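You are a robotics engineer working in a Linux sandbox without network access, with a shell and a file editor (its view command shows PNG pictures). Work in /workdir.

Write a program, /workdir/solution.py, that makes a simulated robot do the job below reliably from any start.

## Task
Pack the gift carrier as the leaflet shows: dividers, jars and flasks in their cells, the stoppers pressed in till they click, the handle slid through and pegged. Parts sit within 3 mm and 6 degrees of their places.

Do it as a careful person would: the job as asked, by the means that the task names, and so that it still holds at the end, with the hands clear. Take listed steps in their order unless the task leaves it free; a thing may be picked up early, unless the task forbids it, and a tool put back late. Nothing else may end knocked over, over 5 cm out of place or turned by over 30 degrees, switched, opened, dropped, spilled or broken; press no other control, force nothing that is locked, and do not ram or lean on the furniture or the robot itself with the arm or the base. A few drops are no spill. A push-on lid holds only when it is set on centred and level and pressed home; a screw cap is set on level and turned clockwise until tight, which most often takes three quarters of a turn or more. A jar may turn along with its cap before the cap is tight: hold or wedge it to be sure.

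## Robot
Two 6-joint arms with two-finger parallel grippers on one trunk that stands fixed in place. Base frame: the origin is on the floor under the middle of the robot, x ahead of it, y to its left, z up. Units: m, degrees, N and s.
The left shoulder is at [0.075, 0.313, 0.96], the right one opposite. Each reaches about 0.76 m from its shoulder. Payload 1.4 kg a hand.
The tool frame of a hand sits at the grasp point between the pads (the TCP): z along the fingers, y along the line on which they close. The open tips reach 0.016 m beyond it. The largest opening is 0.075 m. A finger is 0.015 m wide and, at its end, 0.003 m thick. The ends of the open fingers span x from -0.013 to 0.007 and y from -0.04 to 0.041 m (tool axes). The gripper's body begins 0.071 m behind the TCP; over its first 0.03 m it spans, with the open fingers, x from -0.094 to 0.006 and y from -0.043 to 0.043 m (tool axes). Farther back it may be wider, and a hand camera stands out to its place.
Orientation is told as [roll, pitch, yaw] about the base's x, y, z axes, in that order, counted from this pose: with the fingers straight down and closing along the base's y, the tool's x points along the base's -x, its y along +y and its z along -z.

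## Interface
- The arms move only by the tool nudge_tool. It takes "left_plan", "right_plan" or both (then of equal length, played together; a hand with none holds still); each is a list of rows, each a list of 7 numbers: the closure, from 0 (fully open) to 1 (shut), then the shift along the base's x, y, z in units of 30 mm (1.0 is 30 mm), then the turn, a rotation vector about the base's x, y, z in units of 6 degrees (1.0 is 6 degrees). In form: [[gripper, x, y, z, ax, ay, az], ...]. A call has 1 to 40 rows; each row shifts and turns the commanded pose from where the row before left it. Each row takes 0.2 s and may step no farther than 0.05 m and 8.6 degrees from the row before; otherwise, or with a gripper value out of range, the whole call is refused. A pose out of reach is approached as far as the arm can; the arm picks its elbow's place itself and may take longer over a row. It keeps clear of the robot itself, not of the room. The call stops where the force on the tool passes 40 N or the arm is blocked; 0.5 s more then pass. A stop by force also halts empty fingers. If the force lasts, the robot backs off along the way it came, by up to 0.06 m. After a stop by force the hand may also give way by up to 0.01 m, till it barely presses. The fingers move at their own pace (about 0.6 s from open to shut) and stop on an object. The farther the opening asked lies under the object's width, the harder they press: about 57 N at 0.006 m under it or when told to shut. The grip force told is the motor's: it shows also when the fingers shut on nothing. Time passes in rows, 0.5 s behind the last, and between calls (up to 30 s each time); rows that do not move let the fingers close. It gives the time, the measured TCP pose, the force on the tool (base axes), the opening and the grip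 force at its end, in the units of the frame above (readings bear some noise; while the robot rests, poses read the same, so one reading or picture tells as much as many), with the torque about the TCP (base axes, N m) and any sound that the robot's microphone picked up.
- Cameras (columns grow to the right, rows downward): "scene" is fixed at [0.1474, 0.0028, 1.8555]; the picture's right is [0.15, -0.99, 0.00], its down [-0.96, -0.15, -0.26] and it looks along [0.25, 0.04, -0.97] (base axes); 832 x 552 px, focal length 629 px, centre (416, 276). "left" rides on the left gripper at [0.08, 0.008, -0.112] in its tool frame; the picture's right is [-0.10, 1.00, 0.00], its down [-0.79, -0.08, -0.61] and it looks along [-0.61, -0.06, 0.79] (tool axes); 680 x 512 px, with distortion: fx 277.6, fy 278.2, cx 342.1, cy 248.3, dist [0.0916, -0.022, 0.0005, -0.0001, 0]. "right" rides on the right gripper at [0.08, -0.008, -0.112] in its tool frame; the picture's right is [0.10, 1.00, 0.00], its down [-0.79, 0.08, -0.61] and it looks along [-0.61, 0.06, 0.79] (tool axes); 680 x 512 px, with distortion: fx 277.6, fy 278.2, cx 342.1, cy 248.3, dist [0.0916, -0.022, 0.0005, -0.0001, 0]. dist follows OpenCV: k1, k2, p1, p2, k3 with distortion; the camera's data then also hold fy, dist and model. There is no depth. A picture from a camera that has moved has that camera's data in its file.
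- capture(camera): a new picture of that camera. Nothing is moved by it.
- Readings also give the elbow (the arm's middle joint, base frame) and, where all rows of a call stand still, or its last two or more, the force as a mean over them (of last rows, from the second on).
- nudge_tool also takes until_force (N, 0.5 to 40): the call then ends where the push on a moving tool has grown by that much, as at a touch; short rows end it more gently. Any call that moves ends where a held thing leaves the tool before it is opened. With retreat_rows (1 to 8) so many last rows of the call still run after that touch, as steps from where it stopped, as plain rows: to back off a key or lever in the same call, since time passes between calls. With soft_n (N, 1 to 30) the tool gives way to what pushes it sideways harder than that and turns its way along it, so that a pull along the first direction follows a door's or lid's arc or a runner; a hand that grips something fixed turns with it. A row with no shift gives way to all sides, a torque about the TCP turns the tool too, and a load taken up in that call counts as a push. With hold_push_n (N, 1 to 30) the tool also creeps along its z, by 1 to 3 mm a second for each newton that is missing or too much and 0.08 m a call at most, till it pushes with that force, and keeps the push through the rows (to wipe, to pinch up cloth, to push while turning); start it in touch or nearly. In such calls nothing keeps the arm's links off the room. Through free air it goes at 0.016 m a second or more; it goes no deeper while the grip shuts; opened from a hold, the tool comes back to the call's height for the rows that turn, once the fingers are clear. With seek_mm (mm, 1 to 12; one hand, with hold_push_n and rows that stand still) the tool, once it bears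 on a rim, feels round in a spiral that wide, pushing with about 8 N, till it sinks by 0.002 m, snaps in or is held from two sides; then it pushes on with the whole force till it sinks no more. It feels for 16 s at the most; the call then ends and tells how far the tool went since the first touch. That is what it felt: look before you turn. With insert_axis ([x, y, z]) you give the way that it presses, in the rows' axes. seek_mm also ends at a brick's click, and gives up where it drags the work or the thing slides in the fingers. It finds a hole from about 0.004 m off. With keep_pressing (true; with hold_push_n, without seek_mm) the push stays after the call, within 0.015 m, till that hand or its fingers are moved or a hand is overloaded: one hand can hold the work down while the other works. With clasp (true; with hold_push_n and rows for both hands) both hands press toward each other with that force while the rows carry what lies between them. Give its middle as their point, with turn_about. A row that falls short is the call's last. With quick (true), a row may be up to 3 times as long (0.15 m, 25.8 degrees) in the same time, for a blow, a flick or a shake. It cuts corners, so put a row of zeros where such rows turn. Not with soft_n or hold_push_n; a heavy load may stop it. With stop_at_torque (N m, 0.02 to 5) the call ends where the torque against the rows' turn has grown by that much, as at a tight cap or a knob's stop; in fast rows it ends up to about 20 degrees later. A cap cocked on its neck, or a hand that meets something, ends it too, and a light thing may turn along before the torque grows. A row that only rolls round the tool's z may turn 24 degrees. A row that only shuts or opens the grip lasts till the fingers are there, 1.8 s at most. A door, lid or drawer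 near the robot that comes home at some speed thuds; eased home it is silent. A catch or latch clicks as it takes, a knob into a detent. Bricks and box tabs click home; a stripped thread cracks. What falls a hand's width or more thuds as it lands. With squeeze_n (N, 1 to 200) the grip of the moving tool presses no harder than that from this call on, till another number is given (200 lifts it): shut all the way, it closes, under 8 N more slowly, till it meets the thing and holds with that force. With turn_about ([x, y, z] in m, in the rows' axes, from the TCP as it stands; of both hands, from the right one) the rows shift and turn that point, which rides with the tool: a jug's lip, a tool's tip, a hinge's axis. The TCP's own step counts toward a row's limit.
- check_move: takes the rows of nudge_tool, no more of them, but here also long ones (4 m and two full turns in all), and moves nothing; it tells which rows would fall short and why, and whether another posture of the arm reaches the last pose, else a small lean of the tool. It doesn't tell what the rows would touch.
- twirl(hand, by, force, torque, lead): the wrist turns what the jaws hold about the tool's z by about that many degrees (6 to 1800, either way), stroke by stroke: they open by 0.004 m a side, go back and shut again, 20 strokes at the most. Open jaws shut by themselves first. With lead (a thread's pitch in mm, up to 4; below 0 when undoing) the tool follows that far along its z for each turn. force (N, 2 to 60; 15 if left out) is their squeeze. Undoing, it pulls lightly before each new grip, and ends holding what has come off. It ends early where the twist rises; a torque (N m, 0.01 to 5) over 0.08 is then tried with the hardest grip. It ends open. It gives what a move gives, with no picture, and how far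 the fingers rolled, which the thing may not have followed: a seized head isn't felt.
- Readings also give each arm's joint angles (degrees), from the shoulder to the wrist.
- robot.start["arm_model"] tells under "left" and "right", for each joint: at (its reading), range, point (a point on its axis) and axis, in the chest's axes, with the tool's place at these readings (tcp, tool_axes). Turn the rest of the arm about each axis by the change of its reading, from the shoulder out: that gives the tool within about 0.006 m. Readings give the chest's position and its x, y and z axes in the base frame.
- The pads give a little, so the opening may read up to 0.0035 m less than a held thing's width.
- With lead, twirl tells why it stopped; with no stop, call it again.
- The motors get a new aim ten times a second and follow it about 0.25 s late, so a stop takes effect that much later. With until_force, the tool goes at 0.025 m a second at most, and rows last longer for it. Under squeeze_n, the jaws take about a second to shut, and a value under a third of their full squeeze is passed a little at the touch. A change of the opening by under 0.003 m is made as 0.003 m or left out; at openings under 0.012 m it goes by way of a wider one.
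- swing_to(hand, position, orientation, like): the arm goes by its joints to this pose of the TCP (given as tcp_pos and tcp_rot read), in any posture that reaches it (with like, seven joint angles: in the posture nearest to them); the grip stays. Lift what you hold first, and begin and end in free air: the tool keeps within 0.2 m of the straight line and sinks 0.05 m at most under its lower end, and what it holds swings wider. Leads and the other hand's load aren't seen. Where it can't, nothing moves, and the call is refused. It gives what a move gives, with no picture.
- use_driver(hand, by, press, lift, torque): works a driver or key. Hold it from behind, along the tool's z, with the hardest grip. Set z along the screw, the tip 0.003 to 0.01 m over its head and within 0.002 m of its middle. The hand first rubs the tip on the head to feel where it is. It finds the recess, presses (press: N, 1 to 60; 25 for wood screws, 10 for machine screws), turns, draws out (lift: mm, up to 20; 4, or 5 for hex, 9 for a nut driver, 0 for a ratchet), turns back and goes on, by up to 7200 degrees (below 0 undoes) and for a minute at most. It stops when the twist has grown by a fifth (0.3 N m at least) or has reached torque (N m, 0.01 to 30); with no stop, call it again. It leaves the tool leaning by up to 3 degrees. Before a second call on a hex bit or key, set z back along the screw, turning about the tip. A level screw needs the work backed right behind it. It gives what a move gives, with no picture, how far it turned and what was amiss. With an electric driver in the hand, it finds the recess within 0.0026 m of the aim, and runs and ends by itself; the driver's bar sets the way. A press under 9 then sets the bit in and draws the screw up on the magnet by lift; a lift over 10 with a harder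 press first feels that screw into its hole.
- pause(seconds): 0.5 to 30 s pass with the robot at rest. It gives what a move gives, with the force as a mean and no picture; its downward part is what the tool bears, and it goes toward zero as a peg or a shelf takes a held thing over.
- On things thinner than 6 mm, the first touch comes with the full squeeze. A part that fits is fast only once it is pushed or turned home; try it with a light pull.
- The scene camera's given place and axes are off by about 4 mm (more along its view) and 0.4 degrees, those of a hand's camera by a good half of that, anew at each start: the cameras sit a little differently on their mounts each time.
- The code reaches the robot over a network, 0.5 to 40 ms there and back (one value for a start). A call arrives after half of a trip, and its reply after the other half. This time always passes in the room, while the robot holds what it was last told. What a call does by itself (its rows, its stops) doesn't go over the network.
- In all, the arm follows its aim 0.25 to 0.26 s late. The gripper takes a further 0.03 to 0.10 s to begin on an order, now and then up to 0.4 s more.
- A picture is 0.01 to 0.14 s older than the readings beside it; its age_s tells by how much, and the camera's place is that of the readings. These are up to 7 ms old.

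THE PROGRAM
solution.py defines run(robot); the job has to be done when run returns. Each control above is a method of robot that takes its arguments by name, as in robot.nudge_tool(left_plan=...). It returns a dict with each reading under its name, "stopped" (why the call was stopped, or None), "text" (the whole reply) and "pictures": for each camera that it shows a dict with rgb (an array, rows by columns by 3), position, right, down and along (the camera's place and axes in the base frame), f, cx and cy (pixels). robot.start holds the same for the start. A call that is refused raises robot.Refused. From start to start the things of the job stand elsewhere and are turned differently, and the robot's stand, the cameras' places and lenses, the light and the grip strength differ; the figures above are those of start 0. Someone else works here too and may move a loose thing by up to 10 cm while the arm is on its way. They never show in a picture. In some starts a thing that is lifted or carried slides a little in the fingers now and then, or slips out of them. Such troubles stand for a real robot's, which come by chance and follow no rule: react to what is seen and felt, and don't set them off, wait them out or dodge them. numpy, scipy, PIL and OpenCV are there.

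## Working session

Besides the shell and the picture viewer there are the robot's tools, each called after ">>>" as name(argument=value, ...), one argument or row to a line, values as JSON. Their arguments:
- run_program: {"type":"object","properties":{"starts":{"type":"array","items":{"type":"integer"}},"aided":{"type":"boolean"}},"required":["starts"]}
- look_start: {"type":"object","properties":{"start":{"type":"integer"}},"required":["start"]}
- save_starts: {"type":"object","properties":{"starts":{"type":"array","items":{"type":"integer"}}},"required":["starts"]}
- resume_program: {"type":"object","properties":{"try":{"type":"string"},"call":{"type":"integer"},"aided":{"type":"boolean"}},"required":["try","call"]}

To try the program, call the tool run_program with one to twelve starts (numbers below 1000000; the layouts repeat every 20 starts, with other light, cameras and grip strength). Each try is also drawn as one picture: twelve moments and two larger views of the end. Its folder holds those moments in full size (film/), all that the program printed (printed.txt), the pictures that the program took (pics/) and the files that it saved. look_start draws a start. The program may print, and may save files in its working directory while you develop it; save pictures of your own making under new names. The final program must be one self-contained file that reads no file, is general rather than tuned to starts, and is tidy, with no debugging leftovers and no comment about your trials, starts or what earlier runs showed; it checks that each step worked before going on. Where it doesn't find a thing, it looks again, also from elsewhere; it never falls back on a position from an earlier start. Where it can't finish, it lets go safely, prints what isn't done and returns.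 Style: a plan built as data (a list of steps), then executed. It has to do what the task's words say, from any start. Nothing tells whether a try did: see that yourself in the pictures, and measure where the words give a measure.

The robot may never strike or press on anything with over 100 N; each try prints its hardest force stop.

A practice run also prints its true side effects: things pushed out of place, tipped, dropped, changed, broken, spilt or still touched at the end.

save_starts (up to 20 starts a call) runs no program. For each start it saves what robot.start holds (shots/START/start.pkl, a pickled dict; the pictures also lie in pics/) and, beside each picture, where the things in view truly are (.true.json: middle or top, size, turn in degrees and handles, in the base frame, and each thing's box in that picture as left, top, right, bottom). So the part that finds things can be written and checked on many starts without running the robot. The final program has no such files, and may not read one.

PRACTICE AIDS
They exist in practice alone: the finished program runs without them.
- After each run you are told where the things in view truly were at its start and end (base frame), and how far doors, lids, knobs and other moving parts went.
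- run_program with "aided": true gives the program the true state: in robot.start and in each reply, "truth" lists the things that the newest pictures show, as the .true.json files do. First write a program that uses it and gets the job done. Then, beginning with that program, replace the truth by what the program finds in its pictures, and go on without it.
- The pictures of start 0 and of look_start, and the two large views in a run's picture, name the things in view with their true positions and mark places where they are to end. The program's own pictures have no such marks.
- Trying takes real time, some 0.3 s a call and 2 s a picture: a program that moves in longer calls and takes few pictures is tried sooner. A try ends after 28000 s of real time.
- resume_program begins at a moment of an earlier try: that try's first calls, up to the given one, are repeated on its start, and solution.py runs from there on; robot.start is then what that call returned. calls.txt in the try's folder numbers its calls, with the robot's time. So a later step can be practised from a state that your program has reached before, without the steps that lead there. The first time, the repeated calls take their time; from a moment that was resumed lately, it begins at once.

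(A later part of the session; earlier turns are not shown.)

View /workdir/v/a.jpg

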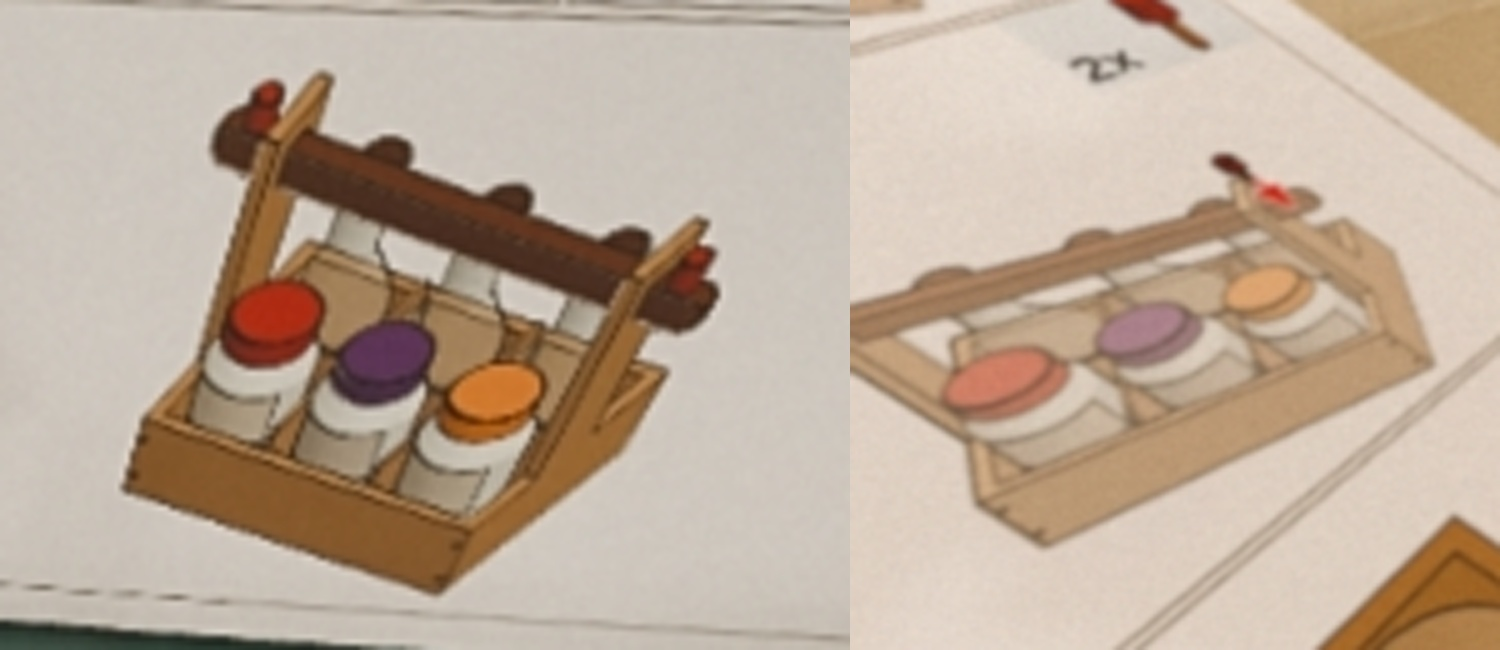

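```bash
cd /workdir && cp sol.py fallback3.py && cp -r src src_fallback3 && cat src/e_parts.py src/l_sight.py
```

```text
# ---------------------------------------------------------------- the things of the job
# Each has its origin in the middle of its underside as it stands in the carrier, and x along its length.

def carrier_shape():
    solids = [box((-104, 104), (-71.5, 71.5), (0, 5))]
    edges = [prism(oblong((-96.3, 96.3), (-63.7, 63.7)), 2, (5, 5), hollow=True, sides=False)[4:]]
    for s in (1, -1):
        end, side = (s * 104.2, s * 96.3), (s * 71.5, s * 63.7)
        solids += [box((-104, 104), side, (0, 49.2)), box(end, (-71.5, 71.5), (0, 49.2)), box(end, (-20, 20), (0, 140.3)),
                   box(end, (-20, 20), (159.7, 172)), box(end, (7.8, 20), (140, 160)), box(end, (-20, -7.8), (140, 160))]
        edges += [prism(oblong((-104.2, 104.2), (0, 49.2)), 1, side),
                  prism(mirrored([(63.7, 0), (63.7, 49.2), (20, 49.2), (20, 172.1)]), 0, end),
                  prism(oblong((-7.8, 7.8), (140.3, 159.7)), 0, end, hollow=True)]
    return Shape(solids, edges, spacing=5)


def divider_shape(half_outline):
    length = max(x for x, _ in half_outline)
    return Shape([box((-length, length), (-1.5, 1.5), (0, 56))], [prism(mirrored(half_outline), 1, (-1.5, 1.5))], spacing=4)


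def handle_shape():
    edges = [block((-128, 128), (-7, 7), (0, 18)), hole(3.6, -116, 0, 18), hole(3.6, 116, 0, 18)]
    for s in (1, -1):
        edges.append(prism(oblong((-4, 4), (3, 15)), 0, (s * 134, s * 134), sides=False)[(4 if s > 0 else 0):][:4])
        edges.append([[(s * 128, y * 7, 9 + z * 9), (s * 134, y * 4, 9 + z * 6), (s, 2 * y, 0), (s, 0, 2 * z)]
                      for y in (1, -1) for z in (1, -1)])
    return Shape([box((-128, 128), (-7, 7), (0, 18)), box((-134, 134), (-4, 4), (3, 15))], edges, spacing=4)


def board_shape(width, depth, fittings, holes):
    blocks = [((-width / 2, width / 2), (-depth / 2, depth / 2), (-10, -0.5))] + fittings
    return Shape([box(*b) for b in blocks], [block(*b) for b in blocks] + [hole(*h) for h in holes], spacing=8)


CARRIER = carrier_shape()
LONG_DIVIDER = divider_shape([(90.5, 0), (95.5, 5), (95.5, 56), (36.5, 56), (34.4, 51), (34.4, 28),
                              (30.6, 28), (30.6, 51), (28.5, 56)])
SHORT_DIVIDER = divider_shape([(1.9, 28), (1.9, 5), (4, 0), (58, 0), (63, 5), (63, 53.5), (60.5, 56)])
HANDLE = handle_shape()
JAR = Shape([drum(28, 0, 74), drum(23, 74, 96)], rims=[(22.9, 95.7, 1), (22.9, 83, -1), (24, 3, -1)],
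            flanks=[((22.9, 83), (22.9, 95)), ((25.5, 5), (25.5, 66)), ((25.5, 69), (20.9, 77)), ((27.9, 8), (27.9, 66))],
            opaque=[drum(24.8, 4, 68), drum(19.5, 68, 83), drum(22.6, 83.3, 95.4)])
FLASK, STOPPERED_FLASK = (
    Shape([drum(28, 0, 58), drum(23, 58, 68), drum(17.5, 68, 78), drum(12.3, 78, 115)],
          rims=[(12.9, 75.6, 1), (24, 2, -1), *rims],
          flanks=[((24.6, 5), (24.6, 52)), ((23.5, 55), (13, 75)), ((27.9, 8), (27.9, 54)), ((26.2, 58), (14.1, 79)),
                  ((11.8, 84), (12.5, 112)), *flanks],
          opaque=[drum(24, 3, 53), drum(18, 53, 64), drum(12, 64, 75), *opaque])
    for rims, flanks, opaque in (([(12, 115, 1)], [((8.1, 101), (8.1, 113))], []),
                                 ([(12.3, 130.1, 1), (12.2, 117, -1)] * 3, [((12.3, 117.5), (12.3, 130))] * 3, [drum(12.3, 117, 130.2)])))
STOPPER = Shape([drum(12.3, 13, 27), drum(7.3, 0, 13)], rims=[(12.3, 26.2, 1), (12.2, 13.1, -1), (6.7, 0.3, -1)],
                flanks=[((12.3, 13.5), (12.3, 26)), ((7.3, 2), (7.3, 13))], spacing=2,
                opaque=[drum(12.3, 13, 26.3), drum(7, 0, 13)])
PEG = Shape([drum(6.9, 24, 40), drum(3, 0, 24)], rims=[(6.8, 39.6, 1), (6.5, 24.2, -1), (1.8, 0.3, -1)],
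            flanks=[((6.9, 25), (6.9, 39)), ((3.05, 5), (3.05, 24)), ((2, 0.5), (3.05, 4.5))], spacing=1.5,
            opaque=[drum(6.9, 24, 40), drum(3, 4, 24)])
GLASS_BOARD = board_shape(270, 270, [((-110, 110), (-115, -85), (0, 13.7))], [(8.1, x, -100, 13.7) for x in (-88, 0, 88)])
CARD_BOARD = board_shape(
    280, 270,
    [((-x, x), (y + s * 2.2, y + s * 7.8), (0, 11.7)) for x, y in ((80, 110), (55, 60), (55, 12)) for s in (1, -1)]
    + [((x - 5, x + 5), (-60, -20), (0, 8)) for x in (-80, 80)] + [((-70, 70), (-115, -85), (0, 26))],
    [(3.6, x, -100, 26) for x in (-35, 35)])


def resting(height=0.0, tilt=0.0, roll=0.0):
    """The pose of a thing at rest, seen from the ground under it; in millimetres and degrees."""
    return pose(turn(EY * tilt * DEG) @ turn(EX * roll * DEG), EZ * height * MM)


def grips(width, places, leans, depths=(0,), cost=0.0):
    """Ways to hold a thing: the tool's pose in the thing's frame, the width between the pads and a cost.

    The pads close along the thing's y on one of the `places`, which lies `depths` millimetres beyond the tool's
    origin, and the fingers lean by one of the `leans` from pointing down. Later depths cost more.
    """
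    return [(pose(turn(EY * lean * DEG) @ DOWN, np.array(place) * MM) @ pose(p=np.array([-0.5, 0, -depth]) * MM),
             width * MM, cost + 0.3 * rank)
            for place in places for lean in leans for rank, depth in enumerate(depths)]


class Kind:
    """A sort of thing, with its poses at rest and the ways to hold it.

    `mark` is the part of it that has the colour `tint`: a hue in degrees, then a lightness and perhaps a saturation in
    relation to the boards, each followed by its spread. The tint of its `top` may help to spot it.
    A match of its outline is beyond doubt from the score `sure` on.
    """

    def __init__(self, name, shape, tint, rests, holds, mark=None, sure=0.58, filled=False, top=None):
        self.name, self.shape, self.tint, self.rests, self.filled = name, shape, tint, rests, filled
        self.mark, self.sure, self.top = mark or shape.solids, sure, top
        self.patch = Solids(self.mark.poses, 0.7 * self.mark.halves, self.mark.round).skins(6 * MM)[0]
        self.round = bool(shape.solids.round.all())
        self.skin = np.concatenate(shape.solids.skins(9 * MM))
        self.middle = (self.skin.min(axis=0) + self.skin.max(axis=0)) / 2
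        self.radius = norm(self.skin - self.middle).max()
        self.centre, self.probes = self.mark.poses[0, :3, 3], self.skin[::len(self.skin) // 14]
        self.core = self.middle + 0.7 * (self.skin - self.middle)
        spins = turn(np.arange(0, 360, 12 if self.round else 180)[:, None] * EZ * DEG)
        if shape is HANDLE:
            spins = np.r_[spins, spins @ turn(np.pi * EX)]
        self.twins = pose(spins, self.middle - spins @ self.middle if shape is HANDLE else np.zeros(3))
        self.stopovers = rests[:2 if filled else 1] + [resting(12.3, 90), resting(20.8, 110)] * (shape is STOPPER)
        self.grips, self.widths, self.costs = (np.array(column) for column in zip(*holds))

    def tint_at(self, T):
        """Card looks lighter once it has fallen over."""
        return FLAT_CARD if self.tint is CARD and abs(T[2, 2]) < 0.7 else self.tint

    def put_at(self, rest, place, yaw):
        """The pose in one of the rests with the mark over a place on the ground."""
        return pose(turn(yaw * EZ), place) @ moved(rest, -carry(rest, self.centre[None])[0] * [1, 1, 0])


def end_to_end(length, offsets=(0,), depths=(10, 12.5), leans=(0,)):
    """Ways to hold a low thing by its top and its underside, at some offsets along its x."""
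    across = pose(turn(EX * 90 * DEG), EZ * length / 2 * MM)
    return [(across @ grip, *rest) for lean in leans
            for grip, *rest in grips(length, along(offsets, 0, 0), [lean], np.add(depths, abs(lean) / 10), cost=1)]


def up(*heights):
    return [(0, 0, height) for height in heights]


def along(places, y, z):
    return [(s * x, y, z) for x in places for s in ((1, -1) if x else (1,))]


def jar_kind(name, tint, mark=drum(23, 83, 96), top=None):
    """A jar is told by its lid, unless that looks much like the boards."""
    holds = (grips(46, up(90), range(-84, 85, 7), (3, 5, 7)) + grips(56, up(40, 52), range(-133, 134, 14), cost=1))
    return Kind(name, JAR, tint, [resting(), resting(28, 90)], holds, mark, 0.48, True, top)


GREEN, WOOD, ANY_TINT = (140, 25, 0.75, 0.6), (70, 9, 0.9, 0.5), (0, np.inf)
CARD, FLAT_CARD = (65.5, 3.5, 0.75, 0.15), (67, 2.2, 1.02, 0.15)
KINDS = {kind.name: kind for kind in [
    Kind("carrier", CARRIER, WOOD, [resting()], grips(7.8, along((0, 65), -67.6, 46), range(-20, 21, 10)),
         box((-104, 104), (-71.5, 71.5), (0, 20))),
    Kind("long divider", LONG_DIVIDER, CARD, [resting(), resting(1.5, roll=90)],
         grips(3, along((0, 12, 50), 0, 47), range(-42, 43, 7), (3, 7)) + end_to_end(56, (15, 48), (15.5,), range(-36, 37, 12))),
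    Kind("short divider", SHORT_DIVIDER, CARD, [resting(), resting(1.5, roll=90)],
         grips(3, along((18, 28, 38), 0, 47), range(-42, 43, 7), (3, 7)) + end_to_end(56, (15, 42), (15.5,), range(-36, 37, 12))),
    Kind("handle", HANDLE, (58, 3.5, 0.75, 0.2), [resting(), resting(8), resting(7, roll=90), resting(15, roll=90)],
         grips(14, along((118,), 0, 9), range(-56, 57, 7), (5, 8)) + grips(14, along((0, 40), 0, 9), range(-45, 46, 15), (8,))),
    jar_kind("ajvar jar", (42, 6, 0.8, 0.3)),
    jar_kind("plum butter jar", (-22, 20, 0.7, 0.4)),
    Kind("flask", FLASK, (76, 10, 0.73, 0.1), [resting(), resting(28, 91)],
         grips(24, up(100), range(-84, 85, 7), (0, 6)) + grips(56, up(36, 48), range(-133, 134, 14), cost=1),
         drum(25, 10, 60), 0.48, True),
    jar_kind("apricot jar", (66, 5, 0.84, 0.17, 1.9, 0.4), drum(25, 4, 72), top=(59.5, 4, 1.13, 0.11)),
    Kind("peg", PEG, (45, 6, 0.73, 0.25), [resting(6.9, 90), resting(), resting(40, 180)],
         grips(13.8, up(32.5), range(-175, 176, 7), (9, 11, 13)) + end_to_end(40)
         + grips(6, up(9, 14), (-105, -90, -75, -60, 60, 75, 90, 105), (11, 13), cost=1), drum(6.9, 24, 40)),
    Kind("stopper", STOPPER, (57, 6, 0.58, 0.22), [resting(), resting(6.5, 67), resting(27, 180), resting(12.3, 90)],
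         grips(24.6, up(20.5), range(-175, 176, 7), (9, 11.5)) + end_to_end(27), drum(12.3, 13, 27), 0.55)]}
CONTENTS = {"short divider": 2, "flask": 3, "peg": 2, "stopper": 3}
BERTHS = {"long divider": [(1, 0, 110, 0)], "short divider": [(1, 0, 60, 0), (1, 0, 12, 0)],
          "stopper": [(0, x, -100, 0.5) for x in (-88, 0, 88)], "peg": [(1, x, -100, 2) for x in (-35, 35)]}


class Thing:
    """A thing on the table. Once packed, it has the `step` that it fulfils and the `host` that it rides on."""

    def __init__(self, kind, T):
        self.kind, self.shape, self.T = kind, kind.shape, T
        self.step = self.host = None
        self.clicked, self.settled, self.refits, self.shunned = False, True, 0, 0
        self.handicap, self.drift = np.zeros((2, len(kind.grips))), np.zeros(3)

    @property
    def solids(self):
        return self.kind.shape.solids.at(self.T)

    @property
    def opaque(self):
        return self.kind.shape.opaque.at(self.T)

    @property
    def middle(self):
        return carry(self.T, self.kind.middle[None])[0]

    def twin_near(self, T):
        """Of the poses in which the thing looks the same as now, the one nearest to T."""
        if self.kind.round:
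            return self.T @ pose(turn(EZ * heading(self.T[:3, :3].T @ T[:3, 0])))
        return min(self.T @ self.kind.twins, key=lambda twin: norm(step_to(twin, T)[3:]))


# ---------------------------------------------------------------- the hand

OPEN = 75 * MM
FINGER = np.array([(16, 6, -5, 2.5), (0, 6.7, -20, 4.6), (-13, 7.4, -32, 7), (-35, 8, -53, 15.5),
                   (-47, 8.6, -80, 20.5), (-55, 9, -86, 24), (-72, 10, -86, 24)])


def hand_solids(side):
    """The hand without its fingers: plate, plug, motor, and the camera on its rod."""
    y = 8 * SIDES[side]
    return (box((-94, 10), (-43, 43), (-86, -62)) + box((-94, -72), (-20, 20), (-108, -86)) + drum(29, -200, -86, x=-44)
            + box((-16, 75), (y - 4, y + 4), (-127, -119)) + box((72, 98), (y - 10, y + 10), (-134, -106)))


def finger_solids(opening):
    return sum((box((back, front), (s * opening / 2 / MM, s * (opening / 2 / MM + thick)), (z, ahead))
                for (ahead, *_), (z, front, back, thick) in zip(FINGER, FINGER[1:]) for s in (1, -1)), Solids())


def finger_pieces(opening):
    """Both fingers as convex sets of points; FINGER lists height, front, back and thickness."""
    rings = np.array([[(x, y, z) for x in (front, back) for y in (0, thick)] for z, front, back, thick in FINGER]) * MM
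    pieces = [np.concatenate(np.linspace(a, b, 3)) for a, b in zip(rings, rings[1:])]
    return [(piece + EY * opening / 2) * [1, s, 1] for piece in pieces for s in (1, -1)]


def finger_balls():
    rows = []
    for z in (14, 10, 5, 0, -6, -13, -21, -30, -40, -50, -60):
        front, back, thick = (np.interp(-z, -FINGER[:, 0], FINGER[:, k]) for k in (1, 2, 3))
        count = int((front - back - thick) / max(0.8 * thick, 6)) + 2
        rows += [(x, thick / 2, z, thick / 2) for x in np.linspace(back + thick / 2, front - thick / 2, count)]
    return np.array(rows)


FINGER_BALLS = finger_balls()


def hand_balls(side):
    """Balls that fill the shut hand: middles, radii, and how they move as it opens.

    The farther from the tips, the more they allow for error.
    """
    y = 8 * SIDES[side]
    rows = np.array([*FINGER_BALLS, *FINGER_BALLS * [1, -1, 1, 1],
                     *[(x, s, -74, 13) for x in np.linspace(-83, -1, 6) for s in np.linspace(-32, 32, 5)],
                     *[(x, s, z, 4) for x in (-91, 7) for s in (-40, 40) for z in (-66, -82)],
                     *[(-44, 0, z, 30) for z in range(-100, -190, -20)], (-83, -10, -98, 13), (-83, 10, -98, 13),
                     *[(x, y, -123, 5) for x in range(-8, 75, 11)], (85, y, -120, 15)])
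    rows[:, 3] += 0.025 * norm(rows[:, :3] - [0, 0, 16])
    moving = np.arange(len(rows)) < 2 * len(FINGER_BALLS)
    return rows[:, :3] * MM, rows[:, 3] * MM, np.outer(np.sign(rows[:, 1]) * moving / 2, EY)


def finger_outline(opening):
    """The edges by which a hand's camera sees its own open fingers."""
    corners = np.array([(6.2, 0, 15.35), (6.2, 2.8, 15.35), (7.4, 6.85, -13.1), (8.5, 21.25, -50.6),
                        (-5.4, 0, 15.35), (-28.6, 0, -15.6)]) + EY * opening / 2 / MM
    edges = [[corners[a] * [1, s, 1], corners[b] * [1, s, 1], EX, EX] for a, b in ((0, 1), (1, 2), (2, 3), (4, 5)) for s in (1, -1)]
    return Shape([], [edges], spacing=1.2)


# ---------------------------------------------------------------- keeping track of things

def best_fit(rig, thing, views, ways, wider, starts=()):
    """The match of a thing within `ways` of its known pose, or within `wider` ones or near other `starts` if that is clearly better."""
    shape, screens = thing.shape, rig.table.screens(thing)
    near = fit(shape, thing.T, views, ways, screens, (8, 4, 2))
    far = max([fit(shape, thing.T, views, wider, screens, (24, 12, 6, 3, 2), 1500)]
              + [fit(shape, T, views, wider / 3, screens, (8, 4, 2)) for T in starts],
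              key=lambda match: match.score * (match.count > 0.6 * near.count))
    match = far if far.score > near.score + 0.05 else near
    if match.score < thing.kind.sure - 0.17:
        raise Lost(f"the {thing.kind.name} is not where it was")
    return match


def locate(rig, thing, views, shift=1.5, lift=0.7, tilt=None):
    """Updates the pose of a thing at rest, and gives the score. A loose card may lean, and a lying stopper may have tipped."""
    kind, T, starts = thing.kind, thing.T, ()
    spin = 50 / (kind.radius / MM)
    ways = leeway(kind, T, shift, lift, spin / 2 if tilt is None else tilt, spin)
    if kind.tint is CARD and tilt is None:
        ways = np.c_[ways, np.r_[0, 0, 0, 3 * DEG * T[:3, 0]]]
    if kind.shape is STOPPER and abs(T[2, 2]) < 0.8:
        place = np.r_[thing.middle[:2], rig.table.ground[cell_of(thing.middle)]]
        starts = [moved(kind.put_at(rest, place, heading(T[:3, 2])), step * MM * unit(T[:3, 2] * [1, 1, 0]))
                  for rest in kind.rests if abs(rest[2, 2]) < 0.8 for step in range(-15, 16, 5)]
    match = best_fit(rig, thing, views, ways, 3 * ways, starts)
    rig.table.put(thing, match.T)
    return match.score


def still_there(rig, thing, views):
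    """Whether the views show a loose thing near its known pose, which is updated."""
    kind, screens = thing.kind, rig.table.screens(thing)
    views = best_views(kind, thing.T, views, screens, 8)
    try:
        score = locate(rig, thing, views)
    except Lost:
        return False
    return kind.shape is CARRIER or score > kind.sure - 0.04 and has_tint(kind, thing.T, views, screens)


def look_aside(rig, arm, thing, tool):
    """The views, one or none, that can be had of a thing from beside a pose of the tool."""
    with contextlib.suppress(NoWay):
        arm.travel(side_view(rig, arm, thing, tool), 0.0)
        return [rig.look(arm.side)]
    return []


def anchor(rig, views):
    """Updates the carrier's pose, and makes each view agree with it."""
    carrier = rig.table.carrier
    locate(rig, carrier, views, lift=0.1, tilt=0.02)
    for view in views:
        ways = freedom(1.2, 0.3)
        ways[:3] += np.cross(view.T[:3, 3] - carrier.T[:3, 3], ways[3:].T).T
        match = fit(CARRIER, carrier.T, [view], ways, rig.table.screens(carrier), (5, 3, 2))
        view.T = carrier.T @ inverse(match.T) @ view.T


def gauge(rig, arm, views):
    """Updates how the held thing lies in the hand, from the hand's own view and any others. It may have slid or swung."""
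    thing, tool = arm.held, views[0].T @ inverse(arm.chain.mount)
    rig.table.put(thing, tool @ arm.seat)
    ways = freedom((1.5, 0.7, 1.5), (0.25 if thing.kind.tint is CARD else 1, 2, 1), tool[:3, :3])
    if thing.kind.round:
        ways[3:] -= np.outer(thing.T[:3, 2], thing.T[:3, 2] @ ways[3:])
    pads = tool @ pose(p=8 * MM * EZ)
    ways[:3] += np.cross(pads[:3, 3] - thing.T[:3, 3], ways[3:].T).T
    usual = ways * ([1, 1, 1, 0.25, 0.15, 0.25] if thing.kind.filled else 1)
    down = unit(np.cross(tool[:3, 1], np.cross(tool[:3, 1], EZ)))
    starts = [moved(thing.T, slid * MM * down) for slid in (-8, -4, 0, 4, 8, 12)]
    starts += [pads @ pose(turn(angle * DEG * EY)) @ inverse(pads) @ thing.T for angle in (-32, -24, -16, -8, 8, 16, 24, 32)]
    rig.table.put(thing, best_fit(rig, thing, views, usual, 3 * ways, starts).T)
    arm.seat, arm.grip = inverse(tool) @ thing.T, inverse(arm.T) @ thing.T
```

```bash
cd /workdir && cat src/k_plan.py src/c_view.py
```

```text
# ---------------------------------------------------------------- choosing grips

BACK_OFF = 56 * MM


def leaning(angle):
    """The motion of a standing card that turns about its top."""
    hinge = pose(p=47 * MM * EZ)
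    return hinge @ pose(turn(EX * angle)) @ inverse(hinge)


class Stand:
    """A pose at which a thing is taken or left; it comes and goes along `way`.

    `choices` are the poses that will do for the hand, with the play of the open fingers on each side and a cost.
    A thing may be let go some millimetres `short` of its place. A card may be taken some degrees `askew`, with its top
    towards the robot, for it gives in its rack, and what can roll may be taken some millimetres `aside`.
    At the far end of its way a thing is turned by `swing` degrees.
    """

    def __init__(self, T, way, plays=(10, 7, 4.5), short=(), askew=(), aside=(), swing=0):
        self.T, self.way, self.swing = T, np.asarray(way, float), swing
        poses = ([T] + [moved(T, unit(way) * each * MM) for each in short]
                 + [T @ leaning(each * DEG * np.sign(T[0, 1]) - T[2, 1]) for each in askew]
                 + [moved(T, unit(np.cross(EZ, T[:3, 2])) * each * MM) for each in aside])
        self.choices = [(each, play * MM, rank + 0.5 * tight) for rank, each in enumerate(poses) for tight, play in enumerate(plays)]

    def has_on_its_way(self, thing):
        offset = thing.middle - carry(self.T, thing.kind.middle[None])[0]
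        aside = offset - unit(self.way) * np.clip(offset @ unit(self.way), 0, norm(self.way))
        return norm(aside) < 8 * MM and norm(step_to(thing.twin_near(self.T), self.T)[3:]) < 15 * DEG

    def lift(self, T, side):
        """The motion that takes a thing from one of the choices to the far end of its way."""
        return pose(turn(EZ * self.swing * SIDES[side] * DEG), self.T[:3, 3] + self.way) @ pose(p=-T[:3, 3])


class Hold:
    """A way to have the hand on a thing at a stand: the thing's pose, the fingers' play and what it costs."""

    def __init__(self, T, play, cost):
        self.T, self.play, self.cost = T, play, cost


def backed(tools, distance):
    return tools @ pose(p=-distance * EZ)


def comfort(arm, tools, widths, play, lift, around, own, daring):
    """What it costs an arm to have its hand at each of a stack of poses on a thing, which comes or goes by the motion `lift`.

    The hand has to be clear of the solids `around`, less `daring`, and of the thing's `own` while it is open.
    """
    far = lift @ tools
    stages = [(tools, 0, around), (tools, play, around + own), (backed(tools, BACK_OFF / 2), play, around + own),
              (backed(tools, BACK_OFF), play, around + own), (far, 0, around)]
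    way = (far - tools)[:, :3, 3]
    stages += [(moved(tools, way * share), 0, around) for share in np.linspace(0, 1, int(norm(way).min() / 0.025) + 2)[1:-1]]
    angles = np.array([arm.chain.solve(stage[0]) for stage in stages])
    slack = arm.chain.slack(angles).min(axis=0)
    off_axis = norm(arm.chain.frames(angles[0])[1][:, 4, :2] - arm.chain.base[:2])
    live = np.flatnonzero((slack > 2 * DEG) & (off_axis > 0.11))
    room, cost = np.full(len(tools), np.inf), np.full(len(tools), np.inf)
    for q, (_, spare, solids) in zip(angles, stages):
        if len(live):
            balls = arm.balls(q[live], np.minimum(widths[live] + 2 * spare, OPEN))
            room[live] = np.minimum(room[live], solids.gap(*balls, most=10 * MM).min(axis=-1))
            live = live[room[live] > -daring]
    cost[live] = (3 * np.exp(-room[live] / (2 * MM)) + 2 * np.exp(-slack[live] / (6 * DEG))
                  + 0.8 * angle_between(tools[live, :3, 2], -EZ) ** 2 + 0.3 * (angles[0, live, 4:] ** 2) @ [1, 0.3])
    return cost


def holds(rig, arm, thing, stand, grips, widths, daring=0.0):
    """For each grip: the best way for an arm to have it on a thing at a stand. What is on its way in is not turned round."""
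    kind, around, own = thing.kind, rig.surroundings(thing), thing.solids + rig.table.riders(thing)
    twins = inverse(thing.twin_near(stand.T)) @ thing.T[None] if thing is arm.held and stand.has_on_its_way(thing) else kind.twins
    best = [Hold(stand.T, 0, np.inf)] * len(grips)
    for T, play, price in stand.choices:
        tools = T @ twins @ grips[:, None]
        costs = np.full(tools.shape[:2], np.inf)
        worth_it = (tools[..., 2, 2] < 0) & np.array([[hold.cost > price + 1.5] for hold in best])
        if worth_it.any():
            costs[worth_it] = price + comfort(arm, tools[worth_it], widths[np.nonzero(worth_it)[0]], play,
                                              stand.lift(T, arm.side), around, own.at(T @ inverse(thing.twin_near(T))), daring)
        best = [Hold(T @ twins[row.argmin()], play, row.min()) if row.min() < hold.cost else hold for hold, row in zip(best, costs)]
    return best


def free_spots(rig, thing, count):
    """Places on the table or a board, well apart, with room for a thing and a hand, and the room of each."""
    table, size = rig.table, thing.kind.radius
    solids = table.solids(thing) + table.fittings
    level = cv2.morphologyEx(np.uint8(table.ground < BOARD), cv2.MORPH_GRADIENT, np.ones((3, 3))) == 0
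    room, headroom = (
        cv2.distanceTransform(np.uint8(mask & (solids.gap(AREA + (table.ground + height)[..., None] * EZ, most=6 * MM) > 3 * MM)),
                              cv2.DIST_L2, 5) * CELL for mask, height in ((table.open & level, 6 * MM), (table.open, 36 * MM)))
    reach = np.array([np.abs(norm(AREA[..., :2] - arm.chain.base[:2]) - 0.37) for arm in rig.arms.values()])
    worth = np.where(room > min(size, 30 * MM) + 6 * MM, np.minimum(room, size + 15 * MM) + 0.7 * np.minimum(headroom, 0.11), -9)
    for place in table.bad_spots:
        worth[norm(AREA[..., :2] - place[:2]) < size + 20 * MM] = -9
    for number in range(count):
        cell = np.unravel_index(np.argmax(worth - 0.3 * [*reach, *[reach.max(axis=0)] * 2][number % 4]), worth.shape)
        if worth[cell] > 0:
            yield AREA[cell] + table.ground[cell] * EZ, room[cell]
        worth[norm(AREA - AREA[cell]) < size + 40 * MM] = -9


def stopovers(rig, thing):
    """Stands at which a thing can be put down to be taken anew, each with a cost."""
    kind = thing.kind
    table, solids = rig.table, rig.table.solids(thing) + rig.table.fittings
    for place, room in free_spots(rig, thing, 8):
        for rest in kind.stopovers:
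            upright = kind.round and rest[2, 2] > 0.9
            for yaw in [0] if upright else np.arange(0, 360 if kind.round else 180, 30) * DEG:
                T = pose(turn(yaw * EZ), place) @ moved(rest, -carry(rest, kind.middle[None])[0] * [1, 1, 0])
                under = cell_of(carry(T, kind.core))
                level = (table.open[under] & (table.ground[under] == place[2])).all()
                if level and solids.gap(carry(T, kind.skin) + 5 * MM * EZ).min() > 4 * MM:
                    yield Stand(T, 35 * MM * EZ, (9,)), 2 + 4 * (kind.filled and not upright) + 2 * np.exp(-room / (40 * MM))


def shared(giver, kind, grip, width, costs):
    """The `costs` of the other hand's grips, for each twin of a card; infinite where the giver's hand, in its grip, is in the way."""
    middles, radii, spread = giver.rig.other(giver).hand
    tools, solids = kind.twins @ kind.grips[:, None], (giver.body + finger_solids(width + ROOM)).at(grip)
    room = solids.gap(carry(np.array([tools, backed(tools, BACK_OFF)]), middles + ROOM * spread), radii).min(axis=(0, -1))
    return np.where(room > ROOM, costs[:, None], np.inf)


def first_leg(rig, thing, way_out, goal):
    """The arm, the grip, the hold and the next stand on the cheapest way to bring a thing to its goal.

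    For a thing that has been shunned before, very tight holds will do, and a card may be passed from hand to hand.
    """
    kind, arms = thing.kind, list(rig.arms.values())
    askew = (5, 10, 15) if kind.tint is CARD and thing.T[2, 2] > 0.9 and not thing.step else ()
    here = Stand(thing.T, way_out, (7.5, 3.5), askew=askew, aside=(3.5, -3.5) if kind.round and abs(thing.T[2, 2]) < 0.7 else ())
    for daring in (0, 3 * MM, 6 * MM)[:2 + bool(thing.shunned)]:
        stands, tolls, found = [here, goal], [0, 0], []
        for more in ([], stopovers(rig, thing))[:1 if thing.step or kind.tint is CARD or kind.shape is CARRIER else 2]:
            for stand, toll in more:
                stands.append(stand)
                tolls.append(toll)
            found += [[holds(rig, arm, thing, stand, kind.grips, kind.widths, daring) for arm in arms] for stand in stands[len(found):]]
            costs = np.array([[[hold.cost for hold in row] for row in rows] for rows in found])
            costs[0] += thing.handicap
            legs = np.array([(costs + cost + kind.costs).min(axis=(1, 2)) + toll + 0.1 for cost, toll in zip(costs, tolls)])
            total, before = dijkstra(legs, indices=1, return_predecessors=True)
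            if total[0] < 8 or not np.isfinite(costs[0]).any():
                break
        if before[0] >= 0:
            arm, grip = np.unravel_index((costs[0] + costs[before[0]] + kind.costs).argmin(), costs.shape[1:])
            return arms[arm], grip, found[0][arm][grip], stands[before[0]]
        if kind.tint is CARD and thing.shunned and daring:
            ways = [(costs[0, arm, grip] + shared(arms[arm], kind, kind.grips[grip], kind.widths[grip], costs[1, 1 - arm]).min(), arm, grip)
                    for arm, grip in np.argwhere(np.isfinite(costs[0]))]
            cost, arm, grip = min(ways, default=(np.inf, 0, 0))
            if np.isfinite(cost):
                return arms[arm], grip, found[0][arm][grip], goal
    thing.shunned += 1
    raise NoWay(f"no way to handle the {kind.name}")


def meeting(rig, giver, goal):
    """Where the other hand can take a card over, in a grip that will do at its goal: the giver's angles, the grip and a twin."""
    thing, taker, draw, count = giver.held, rig.other(giver), rig.draw, 40000
    kind, around = thing.kind, rig.surroundings(thing)
    costs = np.array([hold.cost for hold in holds(rig, taker, thing, goal, kind.grips, kind.widths)])
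    costs = shared(giver, kind, inverse(giver.grip), giver.opening, costs)
    poses = pose(turn(draw.normal(0, 2, (count, 3))), draw.uniform([0.3, -0.2, 0.92], [0.55, 0.2, 1.12], (count, 3)))
    grips, twins = np.unravel_index(draw.choice(np.argsort(costs, axis=None)[:12], count), costs.shape)
    costs, twins = costs[grips, twins], kind.twins[twins]
    tools = {giver: poses @ inverse(giver.grip), taker: poses @ twins @ kind.grips[grips]}
    q = {arm: arm.chain.solve(np.stack([tool, backed(tool, BACK_OFF)], 1)) for arm, tool in tools.items()}
    slack = np.min([arm.chain.slack(q[arm]) for arm in q], axis=(0, 2))
    for k in np.argsort(costs - np.minimum(slack, 25 * DEG) / (5 * DEG))[:400]:
        if slack[k] > 6 * DEG and np.isfinite(costs[k]) and all(
                arm.clearance(q[arm][k], around + rig.other(arm).solids(q[rig.other(arm)][k, 0]), ROOM).min() > 0.7 * ROOM for arm in q):
            return q[giver][k, 0], grips[k], twins[k]
    raise NoWay(f"the {kind.name} cannot be handed over")


def vantage(rig, arm, points, across, solids, screens):
    """Joint angles from which a hand's camera sees the points well, looking along the axis `across` if it can."""
    count, draw, centre = 20000, rig.draw, points.mean(axis=0)
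    bearing, rise, roll, pitch = draw.uniform([-180, 8, -180, -28], [180, 70, 180, 4], (count, 4)).T[..., None] * DEG
    distance = draw.uniform(0.16, 0.42, (count, 1))
    along_ray = turn(bearing * EZ) @ turn((np.pi / 2 + rise) * EY) @ turn(roll * EZ)
    cameras = pose(along_ray @ turn(pitch * EX), centre - distance * along_ray[..., 2])
    q = arm.chain.solve(cameras @ inverse(arm.chain.mount))
    worth = (0.25 + np.abs(along_ray[..., 2] @ across) ** 2) / distance[:, 0] - 0.5 * norm(np.nan_to_num(q - arm.q) * JOINT_COST)
    live = np.flatnonzero((arm.chain.slack(q) > 7 * DEG) & (np.abs(q[:, 4]) < 65 * DEG)
                          & (norm(arm.chain.frames(q)[1][:, 4, :2] - arm.chain.base[:2]) > 0.12))
    batches = np.array_split(live[np.argsort(-worth[live])], len(live) // 300 + 1)
    live = list(itertools.islice((k for batch in batches for k in batch[arm.clearance(q[batch], solids, OPEN) > 1.4 * ROOM]), 80))
    if not len(live):
        raise NoWay(f"the {arm.side} camera cannot get a view")
    return q[max(live, key=lambda k: worth[k] * (1 - screens.hides(points, cameras[k, :3, 3]).mean()) ** 2)]


def side_view(rig, arm, thing, tool):
    """Joint angles not far from a pose of the tool, from which the camera sees a thing from one side, past the shut fingers."""
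    shifts = rig.draw.uniform([-60, -60, -45], [30, 60, 0], (120, 3)) * MM
    tools, points, screens = tool @ pose(p=shifts), carry(thing.T, thing.kind.probes), rig.table.screens(thing)
    q, fingers = arm.chain.solve(tools), finger_solids(0)
    room = np.min([arm.clearance(q, rig.obstacles(arm), opening) for opening in (0, OPEN / 2, OPEN)], axis=0)
    live = np.flatnonzero((arm.chain.slack(q) > 4 * DEG) & (room > 0.8 * ROOM))

    def worth(k):
        hidden = (screens + fingers.at(tools[k])).hides(points, (tools[k] @ arm.chain.mount)[:3, 3])
        return (1 - hidden.mean()) * (0.04 + abs(shifts[k, 1] + 8 * MM * SIDES[arm.side])) / (0.2 + norm(shifts[k]))

    if not len(live):
        raise NoWay(f"there is no room beside the {thing.kind.name}")
    return q[max(live, key=worth)]


def berth_for_carrier(rig, carrier):
    """The pose, square and near the robot, to which the carrier can be slid, or its own if that is as good."""
    table = rig.table
    around = table.solids(carrier) + table.fittings
    outline = carrier.kind.skin[(carrier.kind.skin[:, 2] < 30 * MM) & (np.abs(carrier.kind.skin[:, :2]) > [0.1, 0.07]).any(axis=1)]
    x, y, yaw = np.meshgrid(np.arange(0.30, 0.5, 0.01), carrier.T[1, 3] + np.arange(-0.06, 0.061, 0.006), np.arange(-105, -74, 5) * DEG)
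    poses = np.r_[carrier.T[None], pose(turn(yaw.reshape(-1, 1) * EZ), np.c_[x.ravel(), y.ravel(), np.full(x.size, TABLE)])]
    poses = poses[(poses[:, 0, 3] > table.edge + 0.088) | (np.arange(len(poses)) == 0)]
    gaps = around.gap(carry(poses, outline[::3])).min(axis=1)
    cost = (((poses[:, 0, 3] - 0.36) / 0.04) ** 2 + (poses[:, 1, 3] / 0.15) ** 2 + ((heading(poses[:, :3, 0]) / DEG + 90) / 8) ** 2
            + 6 * np.exp(-gaps / (8 * MM)))
    cost[0] -= 1.5
    for k in np.argsort(cost):
        passed = stepped(carrier.T, step_to(carrier.T, poses[k]) * np.linspace(0, 1, 12)[:, None])
        if k == 0 or around.gap(carry(passed, outline)).min() > min(6 * MM, gaps[0] - 2 * MM):
            return poses[k] if k else None


# ---------------------------------------------------------------- pictures

class View:
    """A picture, with the best known pose of its camera and the pose and opening that were read of each hand."""

    def __init__(self, name, picture, hands=None):
        self.name, self.hands = name, hands
        self.rgb = np.ascontiguousarray(picture["rgb"])
        self.focal = np.array([picture["f"], picture.get("fy", picture["f"])])
        self.centre = np.array([picture["cx"], picture["cy"]])
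        self.dist = np.array(picture.get("dist", np.zeros(5)), float)
        axes = squared_up(np.stack([picture["right"], picture["down"], picture["along"]], 1))
        self.T = pose(axes, picture["position"])
        self.size = np.array(self.rgb.shape[1::-1])
        self.cache = {}
        self.cover([])

    def project(self, points):
        """Pixels of points in the base frame; far outside for what the camera cannot see."""
        x, y, depth = (points @ axis - self.T[:3, 3] @ axis for axis in self.T[:3, :3].T)
        x, y = x / np.maximum(depth, 1e-6), y / np.maximum(depth, 1e-6)
        r2 = np.minimum(x * x + y * y, 3.0)
        k1, k2, p1, p2, k3 = self.dist
        gain = 1 + r2 * (k1 + r2 * (k2 + r2 * k3))
        u = x * gain + 2 * p1 * x * y + p2 * (r2 + 2 * x * x)
        v = y * gain + 2 * p2 * x * y + p1 * (r2 + 2 * y * y)
        return np.stack([u * self.focal[0] + self.centre[0], v * self.focal[1] + self.centre[1]], -1).clip(-2e4, 2e4)

    def cover(self, pieces):
        """Marks what convex pieces of the robot, given as sets of points, take up in the picture."""
        self.pieces, covered = pieces, np.zeros(self.rgb.shape[:2], np.uint8)
        covered[[0, -1]] = covered[:, [0, -1]] = 1
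        for points in pieces:
            points = points[(points - self.T[:3, 3]) @ self.T[:3, 2] > 0.01]
            if len(points):
                cv2.fillConvexPoly(covered, cv2.convexHull(np.round(self.project(points)).astype(np.int32)), 1)
        self.free = 1 - cv2.dilate(covered, np.ones((7, 7)))

    def normalised(self, pixels):
        K = np.array([[self.focal[0], 0, self.centre[0]], [0, self.focal[1], self.centre[1]], [0, 0, 1]])
        return cv2.undistortPointsIter(np.float64(pixels)[:, None], K, self.dist, None, None, (3, 30, 1e-8))[:, 0]

    def rays(self, normalised):
        return unit(np.c_[normalised, np.ones(len(normalised))] @ self.T[:3, :3].T)


def sample(image, pixels):
    """Values of an image at an array of pixels; 0 outside."""
    flat = pixels.reshape(-1, 2).astype(np.float32)
    padded = np.resize(flat, (len(flat) // 1024 + 1, 1024, 2))
    values = cv2.remap(image, padded, None, cv2.INTER_LINEAR)
    return values.reshape(-1, *image.shape[2:])[:len(flat)].reshape(pixels.shape[:-1] + image.shape[2:])
```

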